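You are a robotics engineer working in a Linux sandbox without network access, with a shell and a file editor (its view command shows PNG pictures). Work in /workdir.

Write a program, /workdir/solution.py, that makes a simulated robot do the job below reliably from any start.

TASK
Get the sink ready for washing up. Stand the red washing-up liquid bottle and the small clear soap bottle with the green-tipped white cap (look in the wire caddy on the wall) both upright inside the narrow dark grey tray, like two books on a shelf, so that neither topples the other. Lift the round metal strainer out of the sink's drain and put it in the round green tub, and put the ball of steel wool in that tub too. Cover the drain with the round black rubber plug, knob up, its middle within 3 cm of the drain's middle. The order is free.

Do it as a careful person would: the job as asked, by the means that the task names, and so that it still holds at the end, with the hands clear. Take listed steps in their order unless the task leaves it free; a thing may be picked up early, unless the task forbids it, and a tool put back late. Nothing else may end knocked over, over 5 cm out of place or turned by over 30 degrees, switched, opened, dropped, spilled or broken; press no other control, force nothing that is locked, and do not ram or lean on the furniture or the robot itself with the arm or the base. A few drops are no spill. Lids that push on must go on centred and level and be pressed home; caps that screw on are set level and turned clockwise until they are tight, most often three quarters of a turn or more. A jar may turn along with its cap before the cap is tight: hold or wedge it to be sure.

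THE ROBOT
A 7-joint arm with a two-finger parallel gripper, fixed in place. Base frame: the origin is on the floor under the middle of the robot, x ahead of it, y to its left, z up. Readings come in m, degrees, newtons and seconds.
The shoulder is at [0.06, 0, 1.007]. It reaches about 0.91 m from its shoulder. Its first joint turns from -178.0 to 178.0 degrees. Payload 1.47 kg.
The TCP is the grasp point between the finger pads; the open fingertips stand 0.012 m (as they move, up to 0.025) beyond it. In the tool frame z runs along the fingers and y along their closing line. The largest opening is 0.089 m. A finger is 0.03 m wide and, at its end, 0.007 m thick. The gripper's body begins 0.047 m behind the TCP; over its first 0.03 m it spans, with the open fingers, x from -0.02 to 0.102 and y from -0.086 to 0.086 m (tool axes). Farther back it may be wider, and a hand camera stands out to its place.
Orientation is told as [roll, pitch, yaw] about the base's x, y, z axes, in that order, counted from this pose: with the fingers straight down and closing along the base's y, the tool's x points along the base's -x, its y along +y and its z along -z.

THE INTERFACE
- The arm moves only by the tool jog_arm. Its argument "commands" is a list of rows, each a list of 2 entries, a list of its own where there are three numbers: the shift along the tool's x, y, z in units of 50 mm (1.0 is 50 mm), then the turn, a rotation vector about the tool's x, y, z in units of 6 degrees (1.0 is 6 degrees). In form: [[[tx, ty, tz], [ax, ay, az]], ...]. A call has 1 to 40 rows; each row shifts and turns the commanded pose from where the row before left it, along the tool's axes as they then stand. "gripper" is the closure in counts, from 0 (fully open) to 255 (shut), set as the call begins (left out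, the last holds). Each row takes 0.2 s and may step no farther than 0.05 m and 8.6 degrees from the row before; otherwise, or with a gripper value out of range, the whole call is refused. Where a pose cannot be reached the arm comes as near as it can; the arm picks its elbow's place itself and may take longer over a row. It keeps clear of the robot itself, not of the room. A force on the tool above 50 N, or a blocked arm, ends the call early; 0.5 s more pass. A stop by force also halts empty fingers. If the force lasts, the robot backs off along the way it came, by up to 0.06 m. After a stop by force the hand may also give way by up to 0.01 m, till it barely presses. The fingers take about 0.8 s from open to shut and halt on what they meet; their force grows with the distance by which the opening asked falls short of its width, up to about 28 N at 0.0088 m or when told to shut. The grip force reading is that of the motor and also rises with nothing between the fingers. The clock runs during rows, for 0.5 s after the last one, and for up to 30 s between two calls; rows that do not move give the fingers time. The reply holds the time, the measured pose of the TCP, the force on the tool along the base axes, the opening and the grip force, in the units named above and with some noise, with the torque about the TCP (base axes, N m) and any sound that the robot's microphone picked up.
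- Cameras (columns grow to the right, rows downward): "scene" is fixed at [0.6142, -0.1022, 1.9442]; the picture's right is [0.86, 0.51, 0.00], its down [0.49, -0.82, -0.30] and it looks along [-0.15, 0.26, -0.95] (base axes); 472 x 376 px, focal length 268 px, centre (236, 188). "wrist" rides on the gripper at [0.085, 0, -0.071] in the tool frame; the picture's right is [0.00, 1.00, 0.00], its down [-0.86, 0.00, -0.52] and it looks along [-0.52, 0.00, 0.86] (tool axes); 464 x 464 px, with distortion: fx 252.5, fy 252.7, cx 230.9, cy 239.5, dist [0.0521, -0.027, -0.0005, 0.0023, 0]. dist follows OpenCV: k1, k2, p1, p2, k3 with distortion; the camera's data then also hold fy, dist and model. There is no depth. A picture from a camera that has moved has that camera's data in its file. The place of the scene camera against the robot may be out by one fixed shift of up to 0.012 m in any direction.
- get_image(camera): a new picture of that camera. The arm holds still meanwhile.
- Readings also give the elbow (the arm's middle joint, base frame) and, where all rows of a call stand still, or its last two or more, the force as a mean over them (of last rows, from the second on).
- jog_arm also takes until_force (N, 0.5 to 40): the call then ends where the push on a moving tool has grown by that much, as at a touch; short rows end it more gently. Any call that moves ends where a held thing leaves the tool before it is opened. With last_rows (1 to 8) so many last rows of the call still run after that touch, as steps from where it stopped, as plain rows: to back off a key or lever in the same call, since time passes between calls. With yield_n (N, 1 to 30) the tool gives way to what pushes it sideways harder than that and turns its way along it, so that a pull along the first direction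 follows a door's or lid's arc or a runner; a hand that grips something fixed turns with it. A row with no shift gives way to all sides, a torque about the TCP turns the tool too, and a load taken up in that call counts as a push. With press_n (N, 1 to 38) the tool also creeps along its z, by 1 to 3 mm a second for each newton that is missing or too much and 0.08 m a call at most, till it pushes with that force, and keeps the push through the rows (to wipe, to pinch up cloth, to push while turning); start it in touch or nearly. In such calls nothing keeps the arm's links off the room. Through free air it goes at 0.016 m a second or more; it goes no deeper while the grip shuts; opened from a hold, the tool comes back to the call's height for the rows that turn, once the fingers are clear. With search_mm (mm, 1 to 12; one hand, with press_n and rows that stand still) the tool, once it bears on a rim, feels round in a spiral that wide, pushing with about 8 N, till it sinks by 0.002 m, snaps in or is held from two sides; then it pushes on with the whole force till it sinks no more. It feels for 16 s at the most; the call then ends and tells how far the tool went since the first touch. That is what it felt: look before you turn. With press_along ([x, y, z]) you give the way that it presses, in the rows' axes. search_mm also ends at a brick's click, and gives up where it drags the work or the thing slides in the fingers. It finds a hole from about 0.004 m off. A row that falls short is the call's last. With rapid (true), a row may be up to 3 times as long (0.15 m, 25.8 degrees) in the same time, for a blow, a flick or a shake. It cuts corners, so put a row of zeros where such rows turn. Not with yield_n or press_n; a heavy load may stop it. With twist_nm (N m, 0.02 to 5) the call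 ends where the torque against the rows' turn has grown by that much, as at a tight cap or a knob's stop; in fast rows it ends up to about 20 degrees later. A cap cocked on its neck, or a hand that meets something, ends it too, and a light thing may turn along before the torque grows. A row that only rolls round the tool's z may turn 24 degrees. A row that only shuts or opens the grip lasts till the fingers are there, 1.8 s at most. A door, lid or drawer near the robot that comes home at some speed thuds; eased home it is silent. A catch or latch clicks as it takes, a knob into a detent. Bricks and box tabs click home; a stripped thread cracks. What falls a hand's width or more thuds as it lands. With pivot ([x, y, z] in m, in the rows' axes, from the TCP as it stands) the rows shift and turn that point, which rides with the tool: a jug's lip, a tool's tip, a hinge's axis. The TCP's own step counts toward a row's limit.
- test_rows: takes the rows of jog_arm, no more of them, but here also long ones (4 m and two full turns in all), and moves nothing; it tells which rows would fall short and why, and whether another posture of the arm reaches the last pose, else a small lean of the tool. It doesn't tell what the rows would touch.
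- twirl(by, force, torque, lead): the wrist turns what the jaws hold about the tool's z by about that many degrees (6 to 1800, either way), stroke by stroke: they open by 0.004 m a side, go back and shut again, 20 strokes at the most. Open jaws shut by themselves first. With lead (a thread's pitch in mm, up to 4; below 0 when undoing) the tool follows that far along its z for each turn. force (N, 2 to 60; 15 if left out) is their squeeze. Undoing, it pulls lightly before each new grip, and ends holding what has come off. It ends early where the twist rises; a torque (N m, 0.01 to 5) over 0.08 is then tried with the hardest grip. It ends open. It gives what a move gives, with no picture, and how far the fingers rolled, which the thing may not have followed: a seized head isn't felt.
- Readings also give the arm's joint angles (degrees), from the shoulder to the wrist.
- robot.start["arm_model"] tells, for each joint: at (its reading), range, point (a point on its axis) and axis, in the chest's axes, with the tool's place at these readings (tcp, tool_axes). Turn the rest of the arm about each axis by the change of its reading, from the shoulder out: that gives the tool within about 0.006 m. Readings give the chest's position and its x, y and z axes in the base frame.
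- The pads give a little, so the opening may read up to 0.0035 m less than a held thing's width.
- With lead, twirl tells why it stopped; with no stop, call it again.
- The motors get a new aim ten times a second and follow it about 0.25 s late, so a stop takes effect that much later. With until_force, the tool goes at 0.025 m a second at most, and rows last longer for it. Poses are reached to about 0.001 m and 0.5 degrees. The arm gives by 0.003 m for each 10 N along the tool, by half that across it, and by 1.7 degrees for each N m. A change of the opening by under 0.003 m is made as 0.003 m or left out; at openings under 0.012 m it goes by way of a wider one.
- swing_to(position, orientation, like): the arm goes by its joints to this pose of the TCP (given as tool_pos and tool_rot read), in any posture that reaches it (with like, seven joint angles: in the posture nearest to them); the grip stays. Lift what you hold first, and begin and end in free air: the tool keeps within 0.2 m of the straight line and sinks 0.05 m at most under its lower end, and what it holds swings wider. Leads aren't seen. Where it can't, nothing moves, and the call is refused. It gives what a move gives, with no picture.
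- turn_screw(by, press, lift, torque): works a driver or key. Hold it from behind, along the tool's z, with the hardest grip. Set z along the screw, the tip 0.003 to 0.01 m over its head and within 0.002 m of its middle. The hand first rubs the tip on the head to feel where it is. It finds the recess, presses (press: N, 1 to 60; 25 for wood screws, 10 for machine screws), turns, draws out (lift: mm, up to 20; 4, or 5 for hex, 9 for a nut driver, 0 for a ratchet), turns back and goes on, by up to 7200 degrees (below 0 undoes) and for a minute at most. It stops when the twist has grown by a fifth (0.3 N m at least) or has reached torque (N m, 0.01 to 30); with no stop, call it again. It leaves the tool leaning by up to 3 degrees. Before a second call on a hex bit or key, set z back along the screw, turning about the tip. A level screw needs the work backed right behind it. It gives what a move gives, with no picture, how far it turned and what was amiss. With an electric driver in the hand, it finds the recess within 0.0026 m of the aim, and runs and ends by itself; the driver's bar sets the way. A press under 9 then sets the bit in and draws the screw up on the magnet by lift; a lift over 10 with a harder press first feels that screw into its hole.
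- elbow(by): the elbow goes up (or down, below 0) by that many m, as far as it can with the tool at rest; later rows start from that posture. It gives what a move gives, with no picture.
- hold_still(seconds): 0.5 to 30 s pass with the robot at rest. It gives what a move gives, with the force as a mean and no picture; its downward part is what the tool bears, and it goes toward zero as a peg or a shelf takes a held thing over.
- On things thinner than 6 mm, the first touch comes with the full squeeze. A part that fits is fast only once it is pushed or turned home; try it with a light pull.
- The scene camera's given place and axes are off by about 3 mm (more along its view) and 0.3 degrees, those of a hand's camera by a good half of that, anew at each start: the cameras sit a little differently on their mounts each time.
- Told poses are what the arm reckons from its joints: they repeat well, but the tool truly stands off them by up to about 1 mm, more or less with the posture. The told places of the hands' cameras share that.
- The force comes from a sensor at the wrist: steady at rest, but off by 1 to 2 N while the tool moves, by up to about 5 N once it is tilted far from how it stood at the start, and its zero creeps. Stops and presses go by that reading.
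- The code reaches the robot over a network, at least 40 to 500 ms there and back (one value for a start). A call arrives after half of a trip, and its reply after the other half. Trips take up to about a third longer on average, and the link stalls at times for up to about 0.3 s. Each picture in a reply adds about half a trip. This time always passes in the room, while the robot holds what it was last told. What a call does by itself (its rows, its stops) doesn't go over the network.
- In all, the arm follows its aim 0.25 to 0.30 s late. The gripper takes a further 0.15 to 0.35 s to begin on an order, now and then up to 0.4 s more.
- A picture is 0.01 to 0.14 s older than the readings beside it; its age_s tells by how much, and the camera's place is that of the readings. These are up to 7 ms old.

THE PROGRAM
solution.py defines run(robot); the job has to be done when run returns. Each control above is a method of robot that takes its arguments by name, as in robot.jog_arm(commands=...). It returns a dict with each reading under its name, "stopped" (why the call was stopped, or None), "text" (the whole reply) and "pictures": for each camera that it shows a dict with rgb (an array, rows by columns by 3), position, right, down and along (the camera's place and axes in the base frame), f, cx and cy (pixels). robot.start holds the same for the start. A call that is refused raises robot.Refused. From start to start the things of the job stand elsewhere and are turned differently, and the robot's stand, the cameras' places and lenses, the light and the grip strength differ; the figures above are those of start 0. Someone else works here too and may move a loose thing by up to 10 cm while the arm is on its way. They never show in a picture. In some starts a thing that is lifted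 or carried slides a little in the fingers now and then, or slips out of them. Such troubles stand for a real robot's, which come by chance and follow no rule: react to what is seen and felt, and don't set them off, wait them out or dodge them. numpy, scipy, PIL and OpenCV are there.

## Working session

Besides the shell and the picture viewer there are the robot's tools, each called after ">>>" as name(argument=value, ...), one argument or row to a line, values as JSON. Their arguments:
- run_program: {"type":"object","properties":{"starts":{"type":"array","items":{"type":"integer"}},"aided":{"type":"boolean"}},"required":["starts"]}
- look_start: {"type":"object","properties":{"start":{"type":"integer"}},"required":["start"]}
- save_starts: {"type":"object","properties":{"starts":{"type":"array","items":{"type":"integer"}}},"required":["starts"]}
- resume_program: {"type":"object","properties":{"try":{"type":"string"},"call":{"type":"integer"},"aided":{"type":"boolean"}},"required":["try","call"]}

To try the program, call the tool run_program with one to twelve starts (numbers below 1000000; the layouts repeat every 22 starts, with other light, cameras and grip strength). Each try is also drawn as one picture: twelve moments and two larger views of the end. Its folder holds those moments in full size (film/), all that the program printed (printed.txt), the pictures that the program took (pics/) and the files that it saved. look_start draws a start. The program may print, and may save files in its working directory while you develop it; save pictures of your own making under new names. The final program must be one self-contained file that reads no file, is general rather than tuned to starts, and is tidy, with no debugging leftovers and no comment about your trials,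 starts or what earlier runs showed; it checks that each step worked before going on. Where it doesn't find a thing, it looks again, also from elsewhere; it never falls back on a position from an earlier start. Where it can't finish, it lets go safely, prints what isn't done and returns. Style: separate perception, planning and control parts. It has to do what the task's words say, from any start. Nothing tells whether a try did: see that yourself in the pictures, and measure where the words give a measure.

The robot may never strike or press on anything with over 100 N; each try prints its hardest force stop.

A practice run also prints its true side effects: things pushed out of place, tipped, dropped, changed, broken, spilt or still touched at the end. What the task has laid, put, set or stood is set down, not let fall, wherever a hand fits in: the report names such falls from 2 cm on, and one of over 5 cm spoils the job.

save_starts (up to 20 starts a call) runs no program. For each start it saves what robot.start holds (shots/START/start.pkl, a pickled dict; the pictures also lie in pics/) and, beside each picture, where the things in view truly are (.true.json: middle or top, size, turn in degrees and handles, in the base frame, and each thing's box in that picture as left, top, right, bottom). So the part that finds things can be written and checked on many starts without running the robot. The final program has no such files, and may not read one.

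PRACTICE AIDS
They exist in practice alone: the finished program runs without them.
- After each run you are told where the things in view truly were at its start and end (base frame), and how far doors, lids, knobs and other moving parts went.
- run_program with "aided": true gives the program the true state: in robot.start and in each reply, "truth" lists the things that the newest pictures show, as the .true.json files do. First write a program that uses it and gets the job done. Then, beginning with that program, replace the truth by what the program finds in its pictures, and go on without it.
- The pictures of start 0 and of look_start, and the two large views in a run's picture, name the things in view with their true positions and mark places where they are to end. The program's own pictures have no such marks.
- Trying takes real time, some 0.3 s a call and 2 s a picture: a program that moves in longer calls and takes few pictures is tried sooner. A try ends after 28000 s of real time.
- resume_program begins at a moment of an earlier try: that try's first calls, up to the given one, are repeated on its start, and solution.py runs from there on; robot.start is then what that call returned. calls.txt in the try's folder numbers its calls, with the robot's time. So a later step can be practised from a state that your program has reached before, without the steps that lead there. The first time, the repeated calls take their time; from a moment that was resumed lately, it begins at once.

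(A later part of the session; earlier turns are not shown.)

```bash
cd /workdir; for d in runs/023*; do echo == $d; grep -v -e pic -e 'find ' -e soap -e room $d/log.txt | cut -c1-150 | head -16; done
```

```text
== runs/023_start11
  21.0 order wool 1 cpu 0.0
  21.0 knack (np.float64(inf), None)
  30.2 grasp wool az -92 lean 8 err -2.0 -5.4 -0.0
  37.5    jog_arm [0.4977, -0.5633, 0.8482] w 0.0495 F [-0.2, -0.2, 0.4]  
  46.2 lined wool az -19 lean 17 held err 5.3 -1.8 0.9 truetilt 9 tilt 9.3
  54.1 lowered True -3.5 mm
  56.4    REST wool [0.411, -0.658, 0.839] tilt 0
  58.7 placed wool cpu 0.6
  63.5 inspected, lost: set()
  63.5 END cpu 4 undone [] {'wool': 1}
== runs/023_start16
  24.9 order wool 1 cpu 0.0
  24.9 knack (np.float64(inf), None)
  35.5 grasp wool az -78 lean 25 err -0.9 0.5 -0.0
  43.3    jog_arm [0.4803, -0.6642, 0.8508] w 0.0473 F [-0.7, -0.7, 1.0]  
  51.6 lined wool az -26 lean 17 held err -0.3 -0.6 1.3 truetilt 8 tilt 7.9
  60.1 lowered True -4.4 mm
  62.6    REST wool [0.32, -0.7, 0.839] tilt 0
  65.0 placed wool cpu 0.6
  70.3 inspected, lost: set()
  70.3 END cpu 4 undone [] {'wool': 1}
== runs/023_start2
  22.9 order wool 1 cpu 0.0
  22.9 knack (np.float64(inf), None)
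  35.4 grasp wool az -96 lean 30 err -2.9 0.8 -0.0
  42.8    jog_arm [0.4978, -0.6544, 0.8507] w 0.0497 F [-0.2, 0.2, 0.1]  
  51.5 lined wool az -55 lean 24 held err -0.1 0.5 -0.1 truetilt 6 tilt 6.0
  59.6 lowered True -3.9 mm
  61.7    REST wool [0.33, -0.751, 0.839] tilt 0
  64.0 placed wool cpu 0.6
  68.7 inspected, lost: set()
  68.7 END cpu 6 undone [] {'wool': 1}
== runs/023_start21
  21.9 order wool 1 cpu 0.0
  21.9 knack (np.float64(inf), None)
  33.1    TRUTH wool [0.6, -0.61, 0.835] -> [0.573, -0.654, 0.835] yaw -90.0 -93.0 tilt 0
  38.8 searched wool
  38.8 knack (np.float64(inf), None)
  49.0 grasp wool az -82 lean 48 err -0.0 -0.0 0.0
  56.0    jog_arm [0.5727, -0.6485, 0.8494] w 0.0488 F [-0.2, 0.2, 0.2]  
  65.0 lined wool az -34 lean 36 held err -1.5 -0.3 0.8 truetilt 12 tilt 11.5
  72.8 lowered True -3.9 mm
  75.0    REST wool [0.433, -0.723, 0.839] tilt 0
  77.3 placed wool cpu 0.6
  81.8 inspected, lost: set()
  81.8 END cpu 8 undone [] {'wool': 1}
== runs/023_start3
  27.5 order wool 1 cpu 0.0
  27.5 knack (np.float64(5.641125470988456), (np.float64(-1.2115947360918935), 1.0821041362364843, 0.0, 0.012))
  37.8 grasp wool az -70 lean 62 err 2.3 1.3 0.0
  46.4    jog_arm [0.4719, -0.6849, 0.8468] w 0.046 F [-0.4, -0.4, -0.5]  
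  57.0 lined wool az -27 lean 30 held err -1.2 1.7 1.5 truetilt 32 tilt 32.2
  66.0    jog_arm [0.312, -0.7316, 0.8651] w 0.046 F [0.5, 0.1, 0.9]  stopped in row 10: TOUCH's l
  66.0 lowered True 0.8 mm
  68.6    REST wool [0.311, -0.732, 0.839] tilt 0
  71.2 placed wool cpu 0.7
  76.9 inspected, lost: set()
  76.9 END cpu 4 undone [] {'wool': 1}
== runs/023_start6
  22.0 order wool 1 cpu 0.0
  22.0 knack (np.float64(inf), None)
  32.8 grasp wool az -107 lean 24 err 2.5 -0.6 0.0
  39.9    jog_arm [0.4974, -0.6532, 0.8567] w 0.0444 F [1.1, 0.3, 1.1]  
  61.6 SETBACK in line_up the tub doesn't stay put
  61.6 SETBACK in place the tub doesn't stay put
  61.6 ASIDE [-0.133 -0.512  0.82 ] lies False az -85 lean 42
  71.9    jog_arm [0.4137, -0.5013, 0.8602] w 0.0444 F [1.2, 0.8, 1.9]  stopped in row 4: TOUCH's li
  71.9 lowered True 10.2 mm
  74.1    REST wool [0.409, -0.528, 0.835] tilt 0
  82.5 order wool 1 cpu 0.0
  82.5 knack (np.float64(8.973568040790564), (np.float64(-1.6821769157482271), 0.9599310885968813, 0.24434609527920614, 0.012))
  94.1 grasp wool az -97 lean 56 err 4.3 0.8 0.0
 101.2    TRUTH wool [0.409, -0.528, 0.835] -> [0.413, -0.53, 0.835] yaw -75.0 -75.0 tilt 0
 101.2    jog_arm [0.4089, -0.5088, 0.8572] w 0.0428 F [1.3, 1.0, 4.3]  
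 112.7 lined wool az -39 lean 30 held err 1.5 2.9 1.0 truetilt 29 tilt 28.6
```

```bash
cd /workdir; ls; wc -l src/*.py; cat runs/023_start6/log.txt | cut -c1-220 | head -200
```

```text
build.sh
dev
pics
runs
shots
solution.py
src
src_before_float
src_before_lying
src_before_sunk
start0
view
  193 src/a_model.py
  668 src/b_perception.py
  525 src/c_planning.py
  126 src/d_control.py
  342 src/e_job.py
 1854 total
   0.0   pic 1 find_kitchen/look_round
   0.0     find red 0.45 sup 0.92 vis 0.76 err -14.5 -3.4 0.5 yaw -12.2
   0.0     find tray 0.45 sup 0.79 vis 1.00 
   0.0     find tub 0.45 sup 0.64 vis 1.00 err -9.5 -2.3 0.0
   0.0     find plug 0.45 sup 1.00 vis 1.00 err -14.4 -2.4 0.5
   5.1   pic 2 find_kitchen
   5.1     find strainer 0.02 sup 0.96 vis 1.00 err 0.2 1.5 0.0
   5.1 room err 1.8 1.3 0.0 yaw 0.3
   9.0   pic 3 search
   9.0     find soap 0.09 sup 1.00 vis 1.00 err -0.6 0.6 -0.5 yaw -90.0
  11.0   pic 4 search/measure_soap
  11.0     find soap 0.04 sup 1.00 vis 1.00 err 1.1 2.1 -0.5 yaw -90.0
  12.9   pic 5 search/measure_soap
  12.9     find soap 0.04 sup 1.00 vis 1.00 err -0.2 1.9 -0.5 yaw -90.0
  15.5   pic 6 search/measure_soap
  15.5     find soap 0.04 sup 1.00 vis 1.00 err -0.6 2.3 -0.5 yaw -90.0
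  15.5 soap True err -0.6 2.3 -0.5 yaw -2.0 tilt 0
  15.5 searched soap
  22.0   pic 7 survey
  22.0     find red 0.04 sup 0.94 vis 0.67 err 1.1 1.8 0.5 yaw 1.6
  22.0     find tray 0.04 sup 0.48 vis 1.00 err 10.2 1.2 0.0 yaw -4.1
  22.0     find tub 0.04 sup 0.74 vis 1.00 err 2.1 2.9 0.0
  22.0     find plug 0.04 sup 1.00 vis 1.00 err 2.6 2.6 0.5
  22.0     find wool 0.45 sup 0.83 vis 1.00 err -0.4 3.3 0.0
  22.0 order wool 1 cpu 0.0
  22.0 knack (np.float64(inf), None)
  29.5   pic 8 pick/close_in/is_at
  29.5     find wool 0.04 sup 0.99 vis 1.00 err 2.7 -0.9 0.0
  32.8   pic 9 pick/close_in/is_at
  32.8     find wool 0.04 sup 0.96 vis 1.00 err 2.5 -0.6 0.0
  32.8 grasp wool az -107 lean 24 err 2.5 -0.6 0.0
  39.9    jog_arm [0.4974, -0.6532, 0.8567] w 0.0444 F [1.1, 0.3, 1.1]  
  43.0 picked wool cpu 2.2
  47.0   pic 10 place/line_up/look_past_load
  47.0     find tub 0.04 sup 1.00 vis 0.73 err 0.7 1.8 0.0
  49.0   pic 11 place/line_up/look_past_load
  49.0     find tub 0.04 sup 1.00 vis 0.41 err 0.9 1.4 0.0
  51.1   pic 12 place/line_up/look_past_load
  51.1     find tub 0.04 sup 1.00 vis 0.89 err 0.6 1.9 0.0
  53.2   pic 13 place/line_up/look_past_load
  53.2     find tub 0.04 sup 1.00 vis 0.42 err 1.3 1.8 0.0
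  55.2   pic 14 place/line_up/look_past_load
  55.2     find tub 0.04 sup 1.00 vis 0.89 err 0.3 1.7 0.0
  57.3   pic 15 place/line_up/look_past_load
  57.3     find tub 0.04 sup 1.00 vis 0.42 err 1.3 1.2 0.0
  59.5   pic 16 place/line_up/look_past_load
  59.5     find tub 0.04 sup 1.00 vis 0.89 err 0.5 1.7 0.0
  61.6   pic 17 place/line_up/look_past_load
  61.6     find tub 0.04 sup 1.00 vis 0.42 err 1.4 1.8 0.0
  61.6 SETBACK in line_up the tub doesn't stay put
  61.6 SETBACK in place the tub doesn't stay put
  61.6 ASIDE [-0.133 -0.512  0.82 ] lies False az -85 lean 42
  71.9    jog_arm [0.4137, -0.5013, 0.8602] w 0.0444 F [1.2, 0.8, 1.9]  stopped in row 4: TOUCH's li
  71.9 lowered True 10.2 mm
  74.1    REST wool [0.409, -0.528, 0.835] tilt 0
  76.3   pic 18 free_hand/release
  76.3     find wool 0.04 sup 0.97 vis 1.00 err 3.0 1.9 0.0
  82.5   pic 19 survey
  82.5     find red 0.04 sup 0.93 vis 0.67 err 1.1 1.7 0.5 yaw 4.0
  82.5     find tray 0.04 sup 0.48 vis 1.00 err 9.8 1.5 0.0 yaw -4.1
  82.5     find tub 0.04 sup 0.72 vis 1.00 err 1.9 3.2 0.0
  82.5     find plug 0.04 sup 1.00 vis 1.00 err 2.3 2.8 0.5
  82.5     find wool 0.04 sup 0.92 vis 1.00 err 2.5 -0.6 0.0
  82.5 order wool 1 cpu 0.0
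  82.5 knack (np.float64(8.973568040790564), (np.float64(-1.6821769157482271), 0.9599310885968813, 0.24434609527920614, 0.012))
  90.8   pic 20 pick/close_in/is_at
  90.8     find wool 0.04 sup 0.97 vis 1.00 err 3.9 0.4 0.0
  94.1   pic 21 pick/close_in/is_at
  94.1     find wool 0.04 sup 0.89 vis 1.00 err 4.3 0.8 0.0
  94.1 grasp wool az -97 lean 56 err 4.3 0.8 0.0
 101.2    TRUTH wool [0.409, -0.528, 0.835] -> [0.413, -0.53, 0.835] yaw -75.0 -75.0 tilt 0
 101.2    jog_arm [0.4089, -0.5088, 0.8572] w 0.0428 F [1.3, 1.0, 4.3]  
 104.3 picked wool cpu 0.4
 110.8   pic 22 place/line_up/look_past_load
 110.8     find tub 0.04 sup 1.00 vis 0.89 err 0.4 1.8 0.0
 112.7   pic 23 place/line_up/look_past_load
 112.7     find tub 0.04 sup 1.00 vis 0.68 err 1.3 1.4 0.0
 112.7 lined wool az -39 lean 30 held err 1.5 2.9 1.0 truetilt 29 tilt 28.6
 119.4    jog_arm [0.3484, -0.7514, 0.8749] w 0.0424 F [0.9, 0.4, 2.2]  stopped in row 5: TOUCH's li
 119.4 lowered True 10.6 mm
 121.8    REST wool [0.341, -0.757, 0.839] tilt 0
 124.1   pic 24 place/release
 124.1     find tub contents 0.071
 124.1 placed wool cpu 0.8
 128.3   pic 25 inspect
 128.3     find tub 0.04 sup 1.00 vis 1.00 err 2.6 1.1 0.0
 128.3     find tub contents 0.061
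 128.3 inspected, lost: set()
 128.3 END cpu 9 undone [] {'wool': 2}
```

```bash
cd /workdir; cat src/e_job.py
```

```text
# ======================================================================================
# The job
# ======================================================================================

class Scout:
    """Takes the camera to the things and keeps the scene up to date."""

    SIDES = ((10 * DEG, 0.0), (30 * DEG, 35 * DEG), (30 * DEG, -35 * DEG))      # slant and turn

    def __init__(self, pilot):
        self.pilot, self.arm, self.scene = pilot, pilot.arm, pilot.scene

    def find_kitchen(self):
        """Finds the sink in the scene camera's picture, and then its drain from close by."""
        scene = self.scene
        for _ in range(3):
            view = self.arm.look_round()
            sink = find_room(view)
            if sink.support > 0.5:
                break
            self.arm.slide(self.arm.tool.shifted(0.06 * UP - 0.03 * unit(at_height(self.arm.tool.place, 0))))
        else:
            raise Setback("the sink isn't to be seen")
        scene.room = sink.pose
        for name in ("red", "tray", "tub", "plug"):
            scene.spot(view, name, WORKTOP, COUNTER_Z)
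        guess = at_height(scene.room.place, DRAIN_Z)
        for slant, turn in self.SIDES:
            with suppress(Setback):
                view = self.pilot.look_at(guess, 0.3, slant - 10 * DEG, turn)
                drain, clarity = find_rings(view, guess, (0.052, 0.074), 0.04)
                if clarity > 0.3:
                    scene.room = Pose(at_height(drain, 0), scene.room.axes)
                    scene.spot(view, "strainer", scene.around(drain, 0.01), STRAINER_SEAT_Z)
                    return
        raise Setback("the drain isn't to be seen")

    def survey(self):
        """One look over the worktop brings up to date what still stands about there."""
        scene = self.scene
        self.arm.set_opening(FULL_OPENING)
        view = self.pilot.look_at(scene.room.outer([-0.15, -0.57, COUNTER_Z]), 0.42, 10 * DEG)
        for name in ("red", "tray", "tub", "plug", "wool"):
            if name not in scene.things:
                scene.spot(view, name, WORKTOP, COUNTER_Z)
            elif np.isclose(footing(name, scene.things[name])[2], COUNTER_Z) and not scene.refresh(view, name):
                if view.share_seen(scene.things[name].outer(bulk(name))) > 0.9:
                    scene.lost.add(name)

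    def search(self, name):
        """Looks for a thing in every place where it may be, and from several sides."""
        self.scene.lost.add(name)
        if not self.arm.load:
            self.arm.set_opening(FULL_OPENING)
        for (slant, turn), (rectangle, z) in product(self.SIDES, self.scene.haunts(name)):
            x0, x1, y0, y1 = rectangle
            middle = self.scene.room.outer([(x0 + x1) / 2, (y0 + y1) / 2, z + SHAPES[name].height / 2])
            with suppress(Setback):
                view = self.pilot.look_at(middle, 0.2 + 0.35 * (x1 - x0), slant, turn)
                if self.scene.spot(view, name, rectangle, z):
                    if name != "soap" or self.scene.is_done(name) or self.measure_soap(view):
                        return
        raise Setback(f"the {name} isn't to be seen")

    def measure_soap(self, first):
        """Tells from further views how the clear bottle is turned; False if it isn't there after all."""
        things, views = self.scene.things, []
        for slant, turn in ((40, -15), (15, 0), (40, 25)):
            with suppress(Setback):
                views.append(self.pilot.look_at(things["soap"].outer(0.08 * UP), 0.2, slant * DEG, turn * DEG))
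                if not things["soap"].lies:
                    self.scene.refresh(views[-1], "soap")
        if not things["soap"].lies:
            place = things["soap"].place
            things["soap"] = Pose(place, about_z(soap_yaw(views or [first], place)))
        elif (sighting := slanting_soap([first, *views], things["soap"])).merit > 0.55:
            things["soap"] = sighting.pose
        else:
            self.scene.lost.add("soap")
        return "soap" not in self.scene.lost

    def inspect(self):
        """Looks again at all that counts as done; what doesn't show in its place counts as lost."""
        scene = self.scene
        self.arm.set_opening(FULL_OPENING)
        for holder in (None, "tub", "tray"):
            unseen = {name for name in HOLDERS if HOLDERS[name] == holder and scene.is_done(name)}
            for slant, turn in self.SIDES:
                if unseen:
                    with suppress(Setback):
                        middle = np.mean([scene.things[name].place + SHAPES[name].height / 2 * UP
                                          for name in unseen], axis=0)
                        view = self.pilot.look_at(middle, 0.32, slant, turn)
                        if holder:
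                            scene.refresh(view, holder)
                        unseen = {name for name in unseen if not scene.confirm(view, name)}
            scene.lost |= unseen


class Handler:
    """Picks things up and sets them down."""

    def __init__(self, pilot, scout):
        self.pilot, self.scout = pilot, scout
        self.arm, self.planner, self.scene = pilot.arm, pilot.planner, pilot.scene
        self.side = 1       # the soap's end of the tray

    def goals(self, name):
        return goals_for(name, self.scene.things, self.scene.room, self.side)

    def resting_places(self, name):
        """Sets of goals to put a thing aside, the better first: upright, or else lying in the basin."""
        places = [parking_goals(name, self.pilot.obstacles())]
        return places + [laying_goals(name, self.scene.room)] if name in CAPS else places

    def choose_grasp(self, name):
        """The way to grasp a thing that gets it to its goal, or at least to a better place."""
        obstacles, places = self.pilot.obstacles(), self.resting_places(name)
        for goals in places if self.scene.things[name].lies else (self.goals(name), places[0]):
            if way := self.planner.transfer(name, goals, obstacles)[1]:
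                return way
        self.scene.lost.add(name)
        raise Setback(f"the {name} can't be reached")

    def is_at(self, name, pose):
        """Whether a new picture shows a thing close to a pose."""
        if not self.scene.confirm(self.arm.look(), name):
            self.scene.lost.add(name)
        return (name not in self.scene.lost
                and apart(footing(name, pose), footing(name, self.scene.things[name])) < 0.008)

    def close_in(self, name):
        """Brings the open hand in on a thing, looking as it goes; gives the grip and the grasp.

        A thing that shows badly from close by is trusted once a search finds it in the same place again.
        """
        arm, things, trusted = self.arm, self.scene.things, False
        for _ in range(5):
            pose, grip, way = things[name], grip_for(name, things[name]), self.choose_grasp(name)
            arm.set_opening(grip.opening)
            self.pilot.go(approach_pose(grip, grasp_pose(grip, pose, *way)))
            if trusted or self.is_at(name, pose):
                grasp = grasp_pose(grip, things[name], *way)
                arm.slide(approach_pose(grip, grasp))
                arm.slide(between(arm.tool, grasp, 0.5), 0.005, arm.TOUCH)
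                if trusted or self.is_at(name, things[name]):
                    return grip, grasp_pose(grip, things[name], *way)
                arm.slide(approach_pose(grip, grasp))
            if name in self.scene.lost or name == "soap":
                self.scout.search(name)
                trusted = apart(footing(name, pose), footing(name, things[name])) < 0.005
        raise Setback(f"the {name} doesn't stay put")

    def pick(self, name):
        arm = self.arm
        grip, grasp = self.close_in(name)
        arm.feel(grasp)
        slack = 0.012 if self.scene.things[name].lies else 0.005
        if np.linalg.norm(arm.tool.place - grasp.place) < slack:
            arm.set_opening(0.0)
        if np.linalg.norm(arm.tool.place - grasp.place) > slack + 0.001 or not arm.holds(grip):
            arm.set_opening(grip.opening)
            arm.slide(approach_pose(grip, grasp))
            raise Setback(f"the fingers missed the {name}")
        thing = self.scene.things.pop(name)
        self.scene.lost.add(name)
        held = arm.tool.inverse() @ thing
        arm.load = Load(name, Pose(held.place * [1, 0, 1], held.axes), grip)
        self.lift(thing)

    def lift(self, thing):
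        """Gets the load clear of where it stood. A bottle isn't raised high at the counter's edge."""
        arm, load, grasp = self.arm, self.arm.load, self.arm.tool
        skims = load.name in CAPS and not thing.lies and np.isclose(thing.place[2], COUNTER_Z)
        if not arm.slide(grasp.shifted((SKIM if skims else load.grip.lift) * UP), 0.006, 8.0):
            arm.feel(grasp)
            self.release()
            raise Setback(f"the {load.name} is caught")
        if skims:
            rise = load.grip.lift - SKIM
            arm.slide(self.planner.inland(arm.tool, rise, self.pilot.obstacles(), self.pilot.balls()), 0.015)
            arm.slide(arm.tool.shifted(rise * UP), 0.015)
        elif within(self.scene.room.inner(thing.place), CADDY):
            arm.slide(arm.tool.shifted(-0.11 * self.scene.room.axes[:, 0]), 0.015)

    def placing(self, goals, liked=None):
        load = self.arm.load
        _, goal, tool = self.planner.placings(load.name, [load.pose], goals, self.pilot.obstacles(), liked)[0]
        if goal is None:
            raise Setback(f"the {load.name} can't be set down")
        return goal, tool

    def look_past_load(self, doubted):
        """A view with the load hidden; it first shows whether the red bottle has turned in the fingers."""
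        arm, view = self.arm, self.arm.look()
        if arm.load.name == "red":
            hang = red_hang(view, arm.tool @ arm.load.pose, doubted)
            arm.load = replace(arm.load, pose=arm.tool.inverse() @ hang)
        view.hide((arm.tool @ arm.load.pose).outer(bulk(arm.load.name)), margin=8)
        return view

    def line_up(self, name, doubted):
        """Brings the load over its goal, by what the camera shows of both; gives goal and tool pose."""
        arm, pilot, scene, holder = self.arm, self.pilot, self.scene, HOLDERS[name]
        goal, tool = self.placing(self.goals(name))
        if holder is None:
            pilot.go(tool.shifted(goal.rise * UP))
            return goal, tool
        rim = SHAPES[holder].rings[-1]
        for _ in range(4):
            pilot.go(self.planner.standoff(tool.shifted(goal.rise * UP), scene.things[holder].outer(rim),
                                           pilot.obstacles(), pilot.balls()))
            if not scene.refresh(self.look_past_load(doubted), holder):
                scene.lost.add(holder)
                raise Setback(f"the {holder} isn't where it was")
            goal, tool = self.placing(self.goals(name), tool.axes)
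            pilot.go(tool.shifted(goal.rise * UP))
            view = self.look_past_load(doubted)
            if scene.confirm(view, holder) or view.share_seen(scene.things[holder].outer(rim * [0.6, 0.6, 1])) < 0.5:
                goal, tool = self.placing(self.goals(name), tool.axes)
                if (np.linalg.norm(tool.place + goal.rise * UP - arm.tool.place) < 0.025
                        and turn_between(tool.axes, arm.tool.axes) < 20 * DEG):
                    return goal, tool
        raise Setback(f"the {holder} doesn't stay put")

    def lower(self, goal, tool):
        """Lowers the load till something bears it; gives how far above its goal that is."""
        arm = self.arm
        arm.slide(tool.shifted(goal.rise * UP), 0.01)
        into_tray = arm.load.name in CAPS and goal.rise > 0.08
        if not into_tray or arm.feel(tool.shifted(0.066 * UP), 0.022):
            arm.feel(tool.shifted(-0.004 * UP), 0.016)
        return arm.tool.place[2] - tool.place[2]

    def release(self):
        """Lets go of a load that is borne or has slipped, draws back, and looks how it stands."""
        arm, load = self.arm, self.arm.load or self.arm.dropped
        self.scene.expect(load.name, arm.tool @ load.pose)
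        arm.load = arm.dropped = None
        arm.set_opening(load.grip.release)
        if within(self.scene.room.inner(arm.tool.place), CADDY):
            arm.slide(approach_pose(load.grip, arm.tool), 0.01)
        else:
            arm.slide(arm.tool.shifted(HOVER * UP), 0.01)
        self.scene.confirm(arm.look(), load.name)

    def place(self, name):
        """Sets the load down at its goal.

        A high touch is taken for the holder's rim. If it comes again in the tub after a new look,
        the load rests on what already lies there.
        """
        for count, aside in enumerate((0.0, 0.0, 0.0, 0.004, -0.004)):
            goal, tool = self.line_up(name, doubted=count > 0)
            tool = tool.shifted(aside * goal.pose.axes[:, 1])
            if self.lower(goal, tool) < (0.052 if count and HOLDERS[name] == "tub" else 0.035):
                return self.release()
            self.arm.slide(tool.shifted(goal.rise * UP), 0.01)
        raise Setback(f"the {name} doesn't go in")

    def free_hand(self):
        """Sets what is held down on a free spot, or else on what is under it."""
        arm = self.arm
        for goals in 2 * self.resting_places(arm.load.name) if arm.load else ():
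            with suppress(Setback):
                if arm.load:
                    goal, tool = self.placing(goals)
                    self.pilot.go(tool.shifted(goal.rise * UP))
                    self.lower(goal, tool)
                    self.release()
        with suppress(Setback):
            if arm.load:
                arm.feel(arm.tool.shifted((BASIN_Z - arm.tool.place[2]) * UP))
        if arm.load or arm.dropped:
            self.release()


class Job:
    """Moves the things one by one, and takes stock after each."""

    STEPS = {"wool": "put the steel wool in the tub", "soap": "stand the soap bottle in the tray",
             "red": "stand the red bottle in the tray", "strainer": "put the strainer in the tub",
             "plug": "cover the drain with the plug"}
    MOST_TRIES = 6

    def __init__(self, robot):
        self.arm, self.scene = Arm(robot), Scene()
        self.planner = Planner(robot.start, self.arm.mount)
        pilot = Pilot(self.arm, self.planner, self.scene)
        self.scout = Scout(pilot)
        self.handler = Handler(pilot, self.scout)
        self.tries, self.troubles = Counter(), {}

    def undone(self):
        return [name for name in self.STEPS if not self.scene.is_done(name)]

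    def due(self):
        """What is still worth a try; the plug waits while the strainer is in its way."""
        names = [name for name in self.undone() if self.tries[name] < self.MOST_TRIES]
        strainer = self.scene.things.get("strainer")
        if "strainer" not in names and strainer and apart(strainer.place, self.scene.room.place) < 0.1:
            return [name for name in names if name != "plug"]
        return names

    def attempt(self, name):
        """One try at a step; a bottle that lies is only stood up, for the next try to take it."""
        self.tries[name] += 1
        try:
            for needed in (HOLDERS[name], name):
                if needed in self.scene.lost or (needed == "soap" and self.tries[name] > 1):
                    self.scout.search(needed)
            if not self.scene.is_done(name):
                self.handler.pick(name)
                if self.arm.load.grip is GRIPS[name]:
                    self.handler.place(name)
        except Setback as trouble:
            self.troubles[name] = str(trouble)
        self.handler.free_hand()

    def work(self):
        self.scout.find_kitchen()
        with suppress(Setback):
            self.scout.search("soap")
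        while self.due():
            with suppress(Setback):
                self.scout.survey()
            order, self.handler.side = self.planner.sequence(self.due(), self.scene.room, self.scene.things)
            self.attempt(order[0])
            if not self.due():
                self.scout.inspect()

    def run(self):
        try:
            self.work()
        except Setback as trouble:
            print(f"Stopped: {trouble}.")
        for name in self.undone():
            print(f"Not done: {self.STEPS[name]} ({self.troubles.get(name, 'not seen in its place')}).")


def run(robot):
    Job(robot).run()
```

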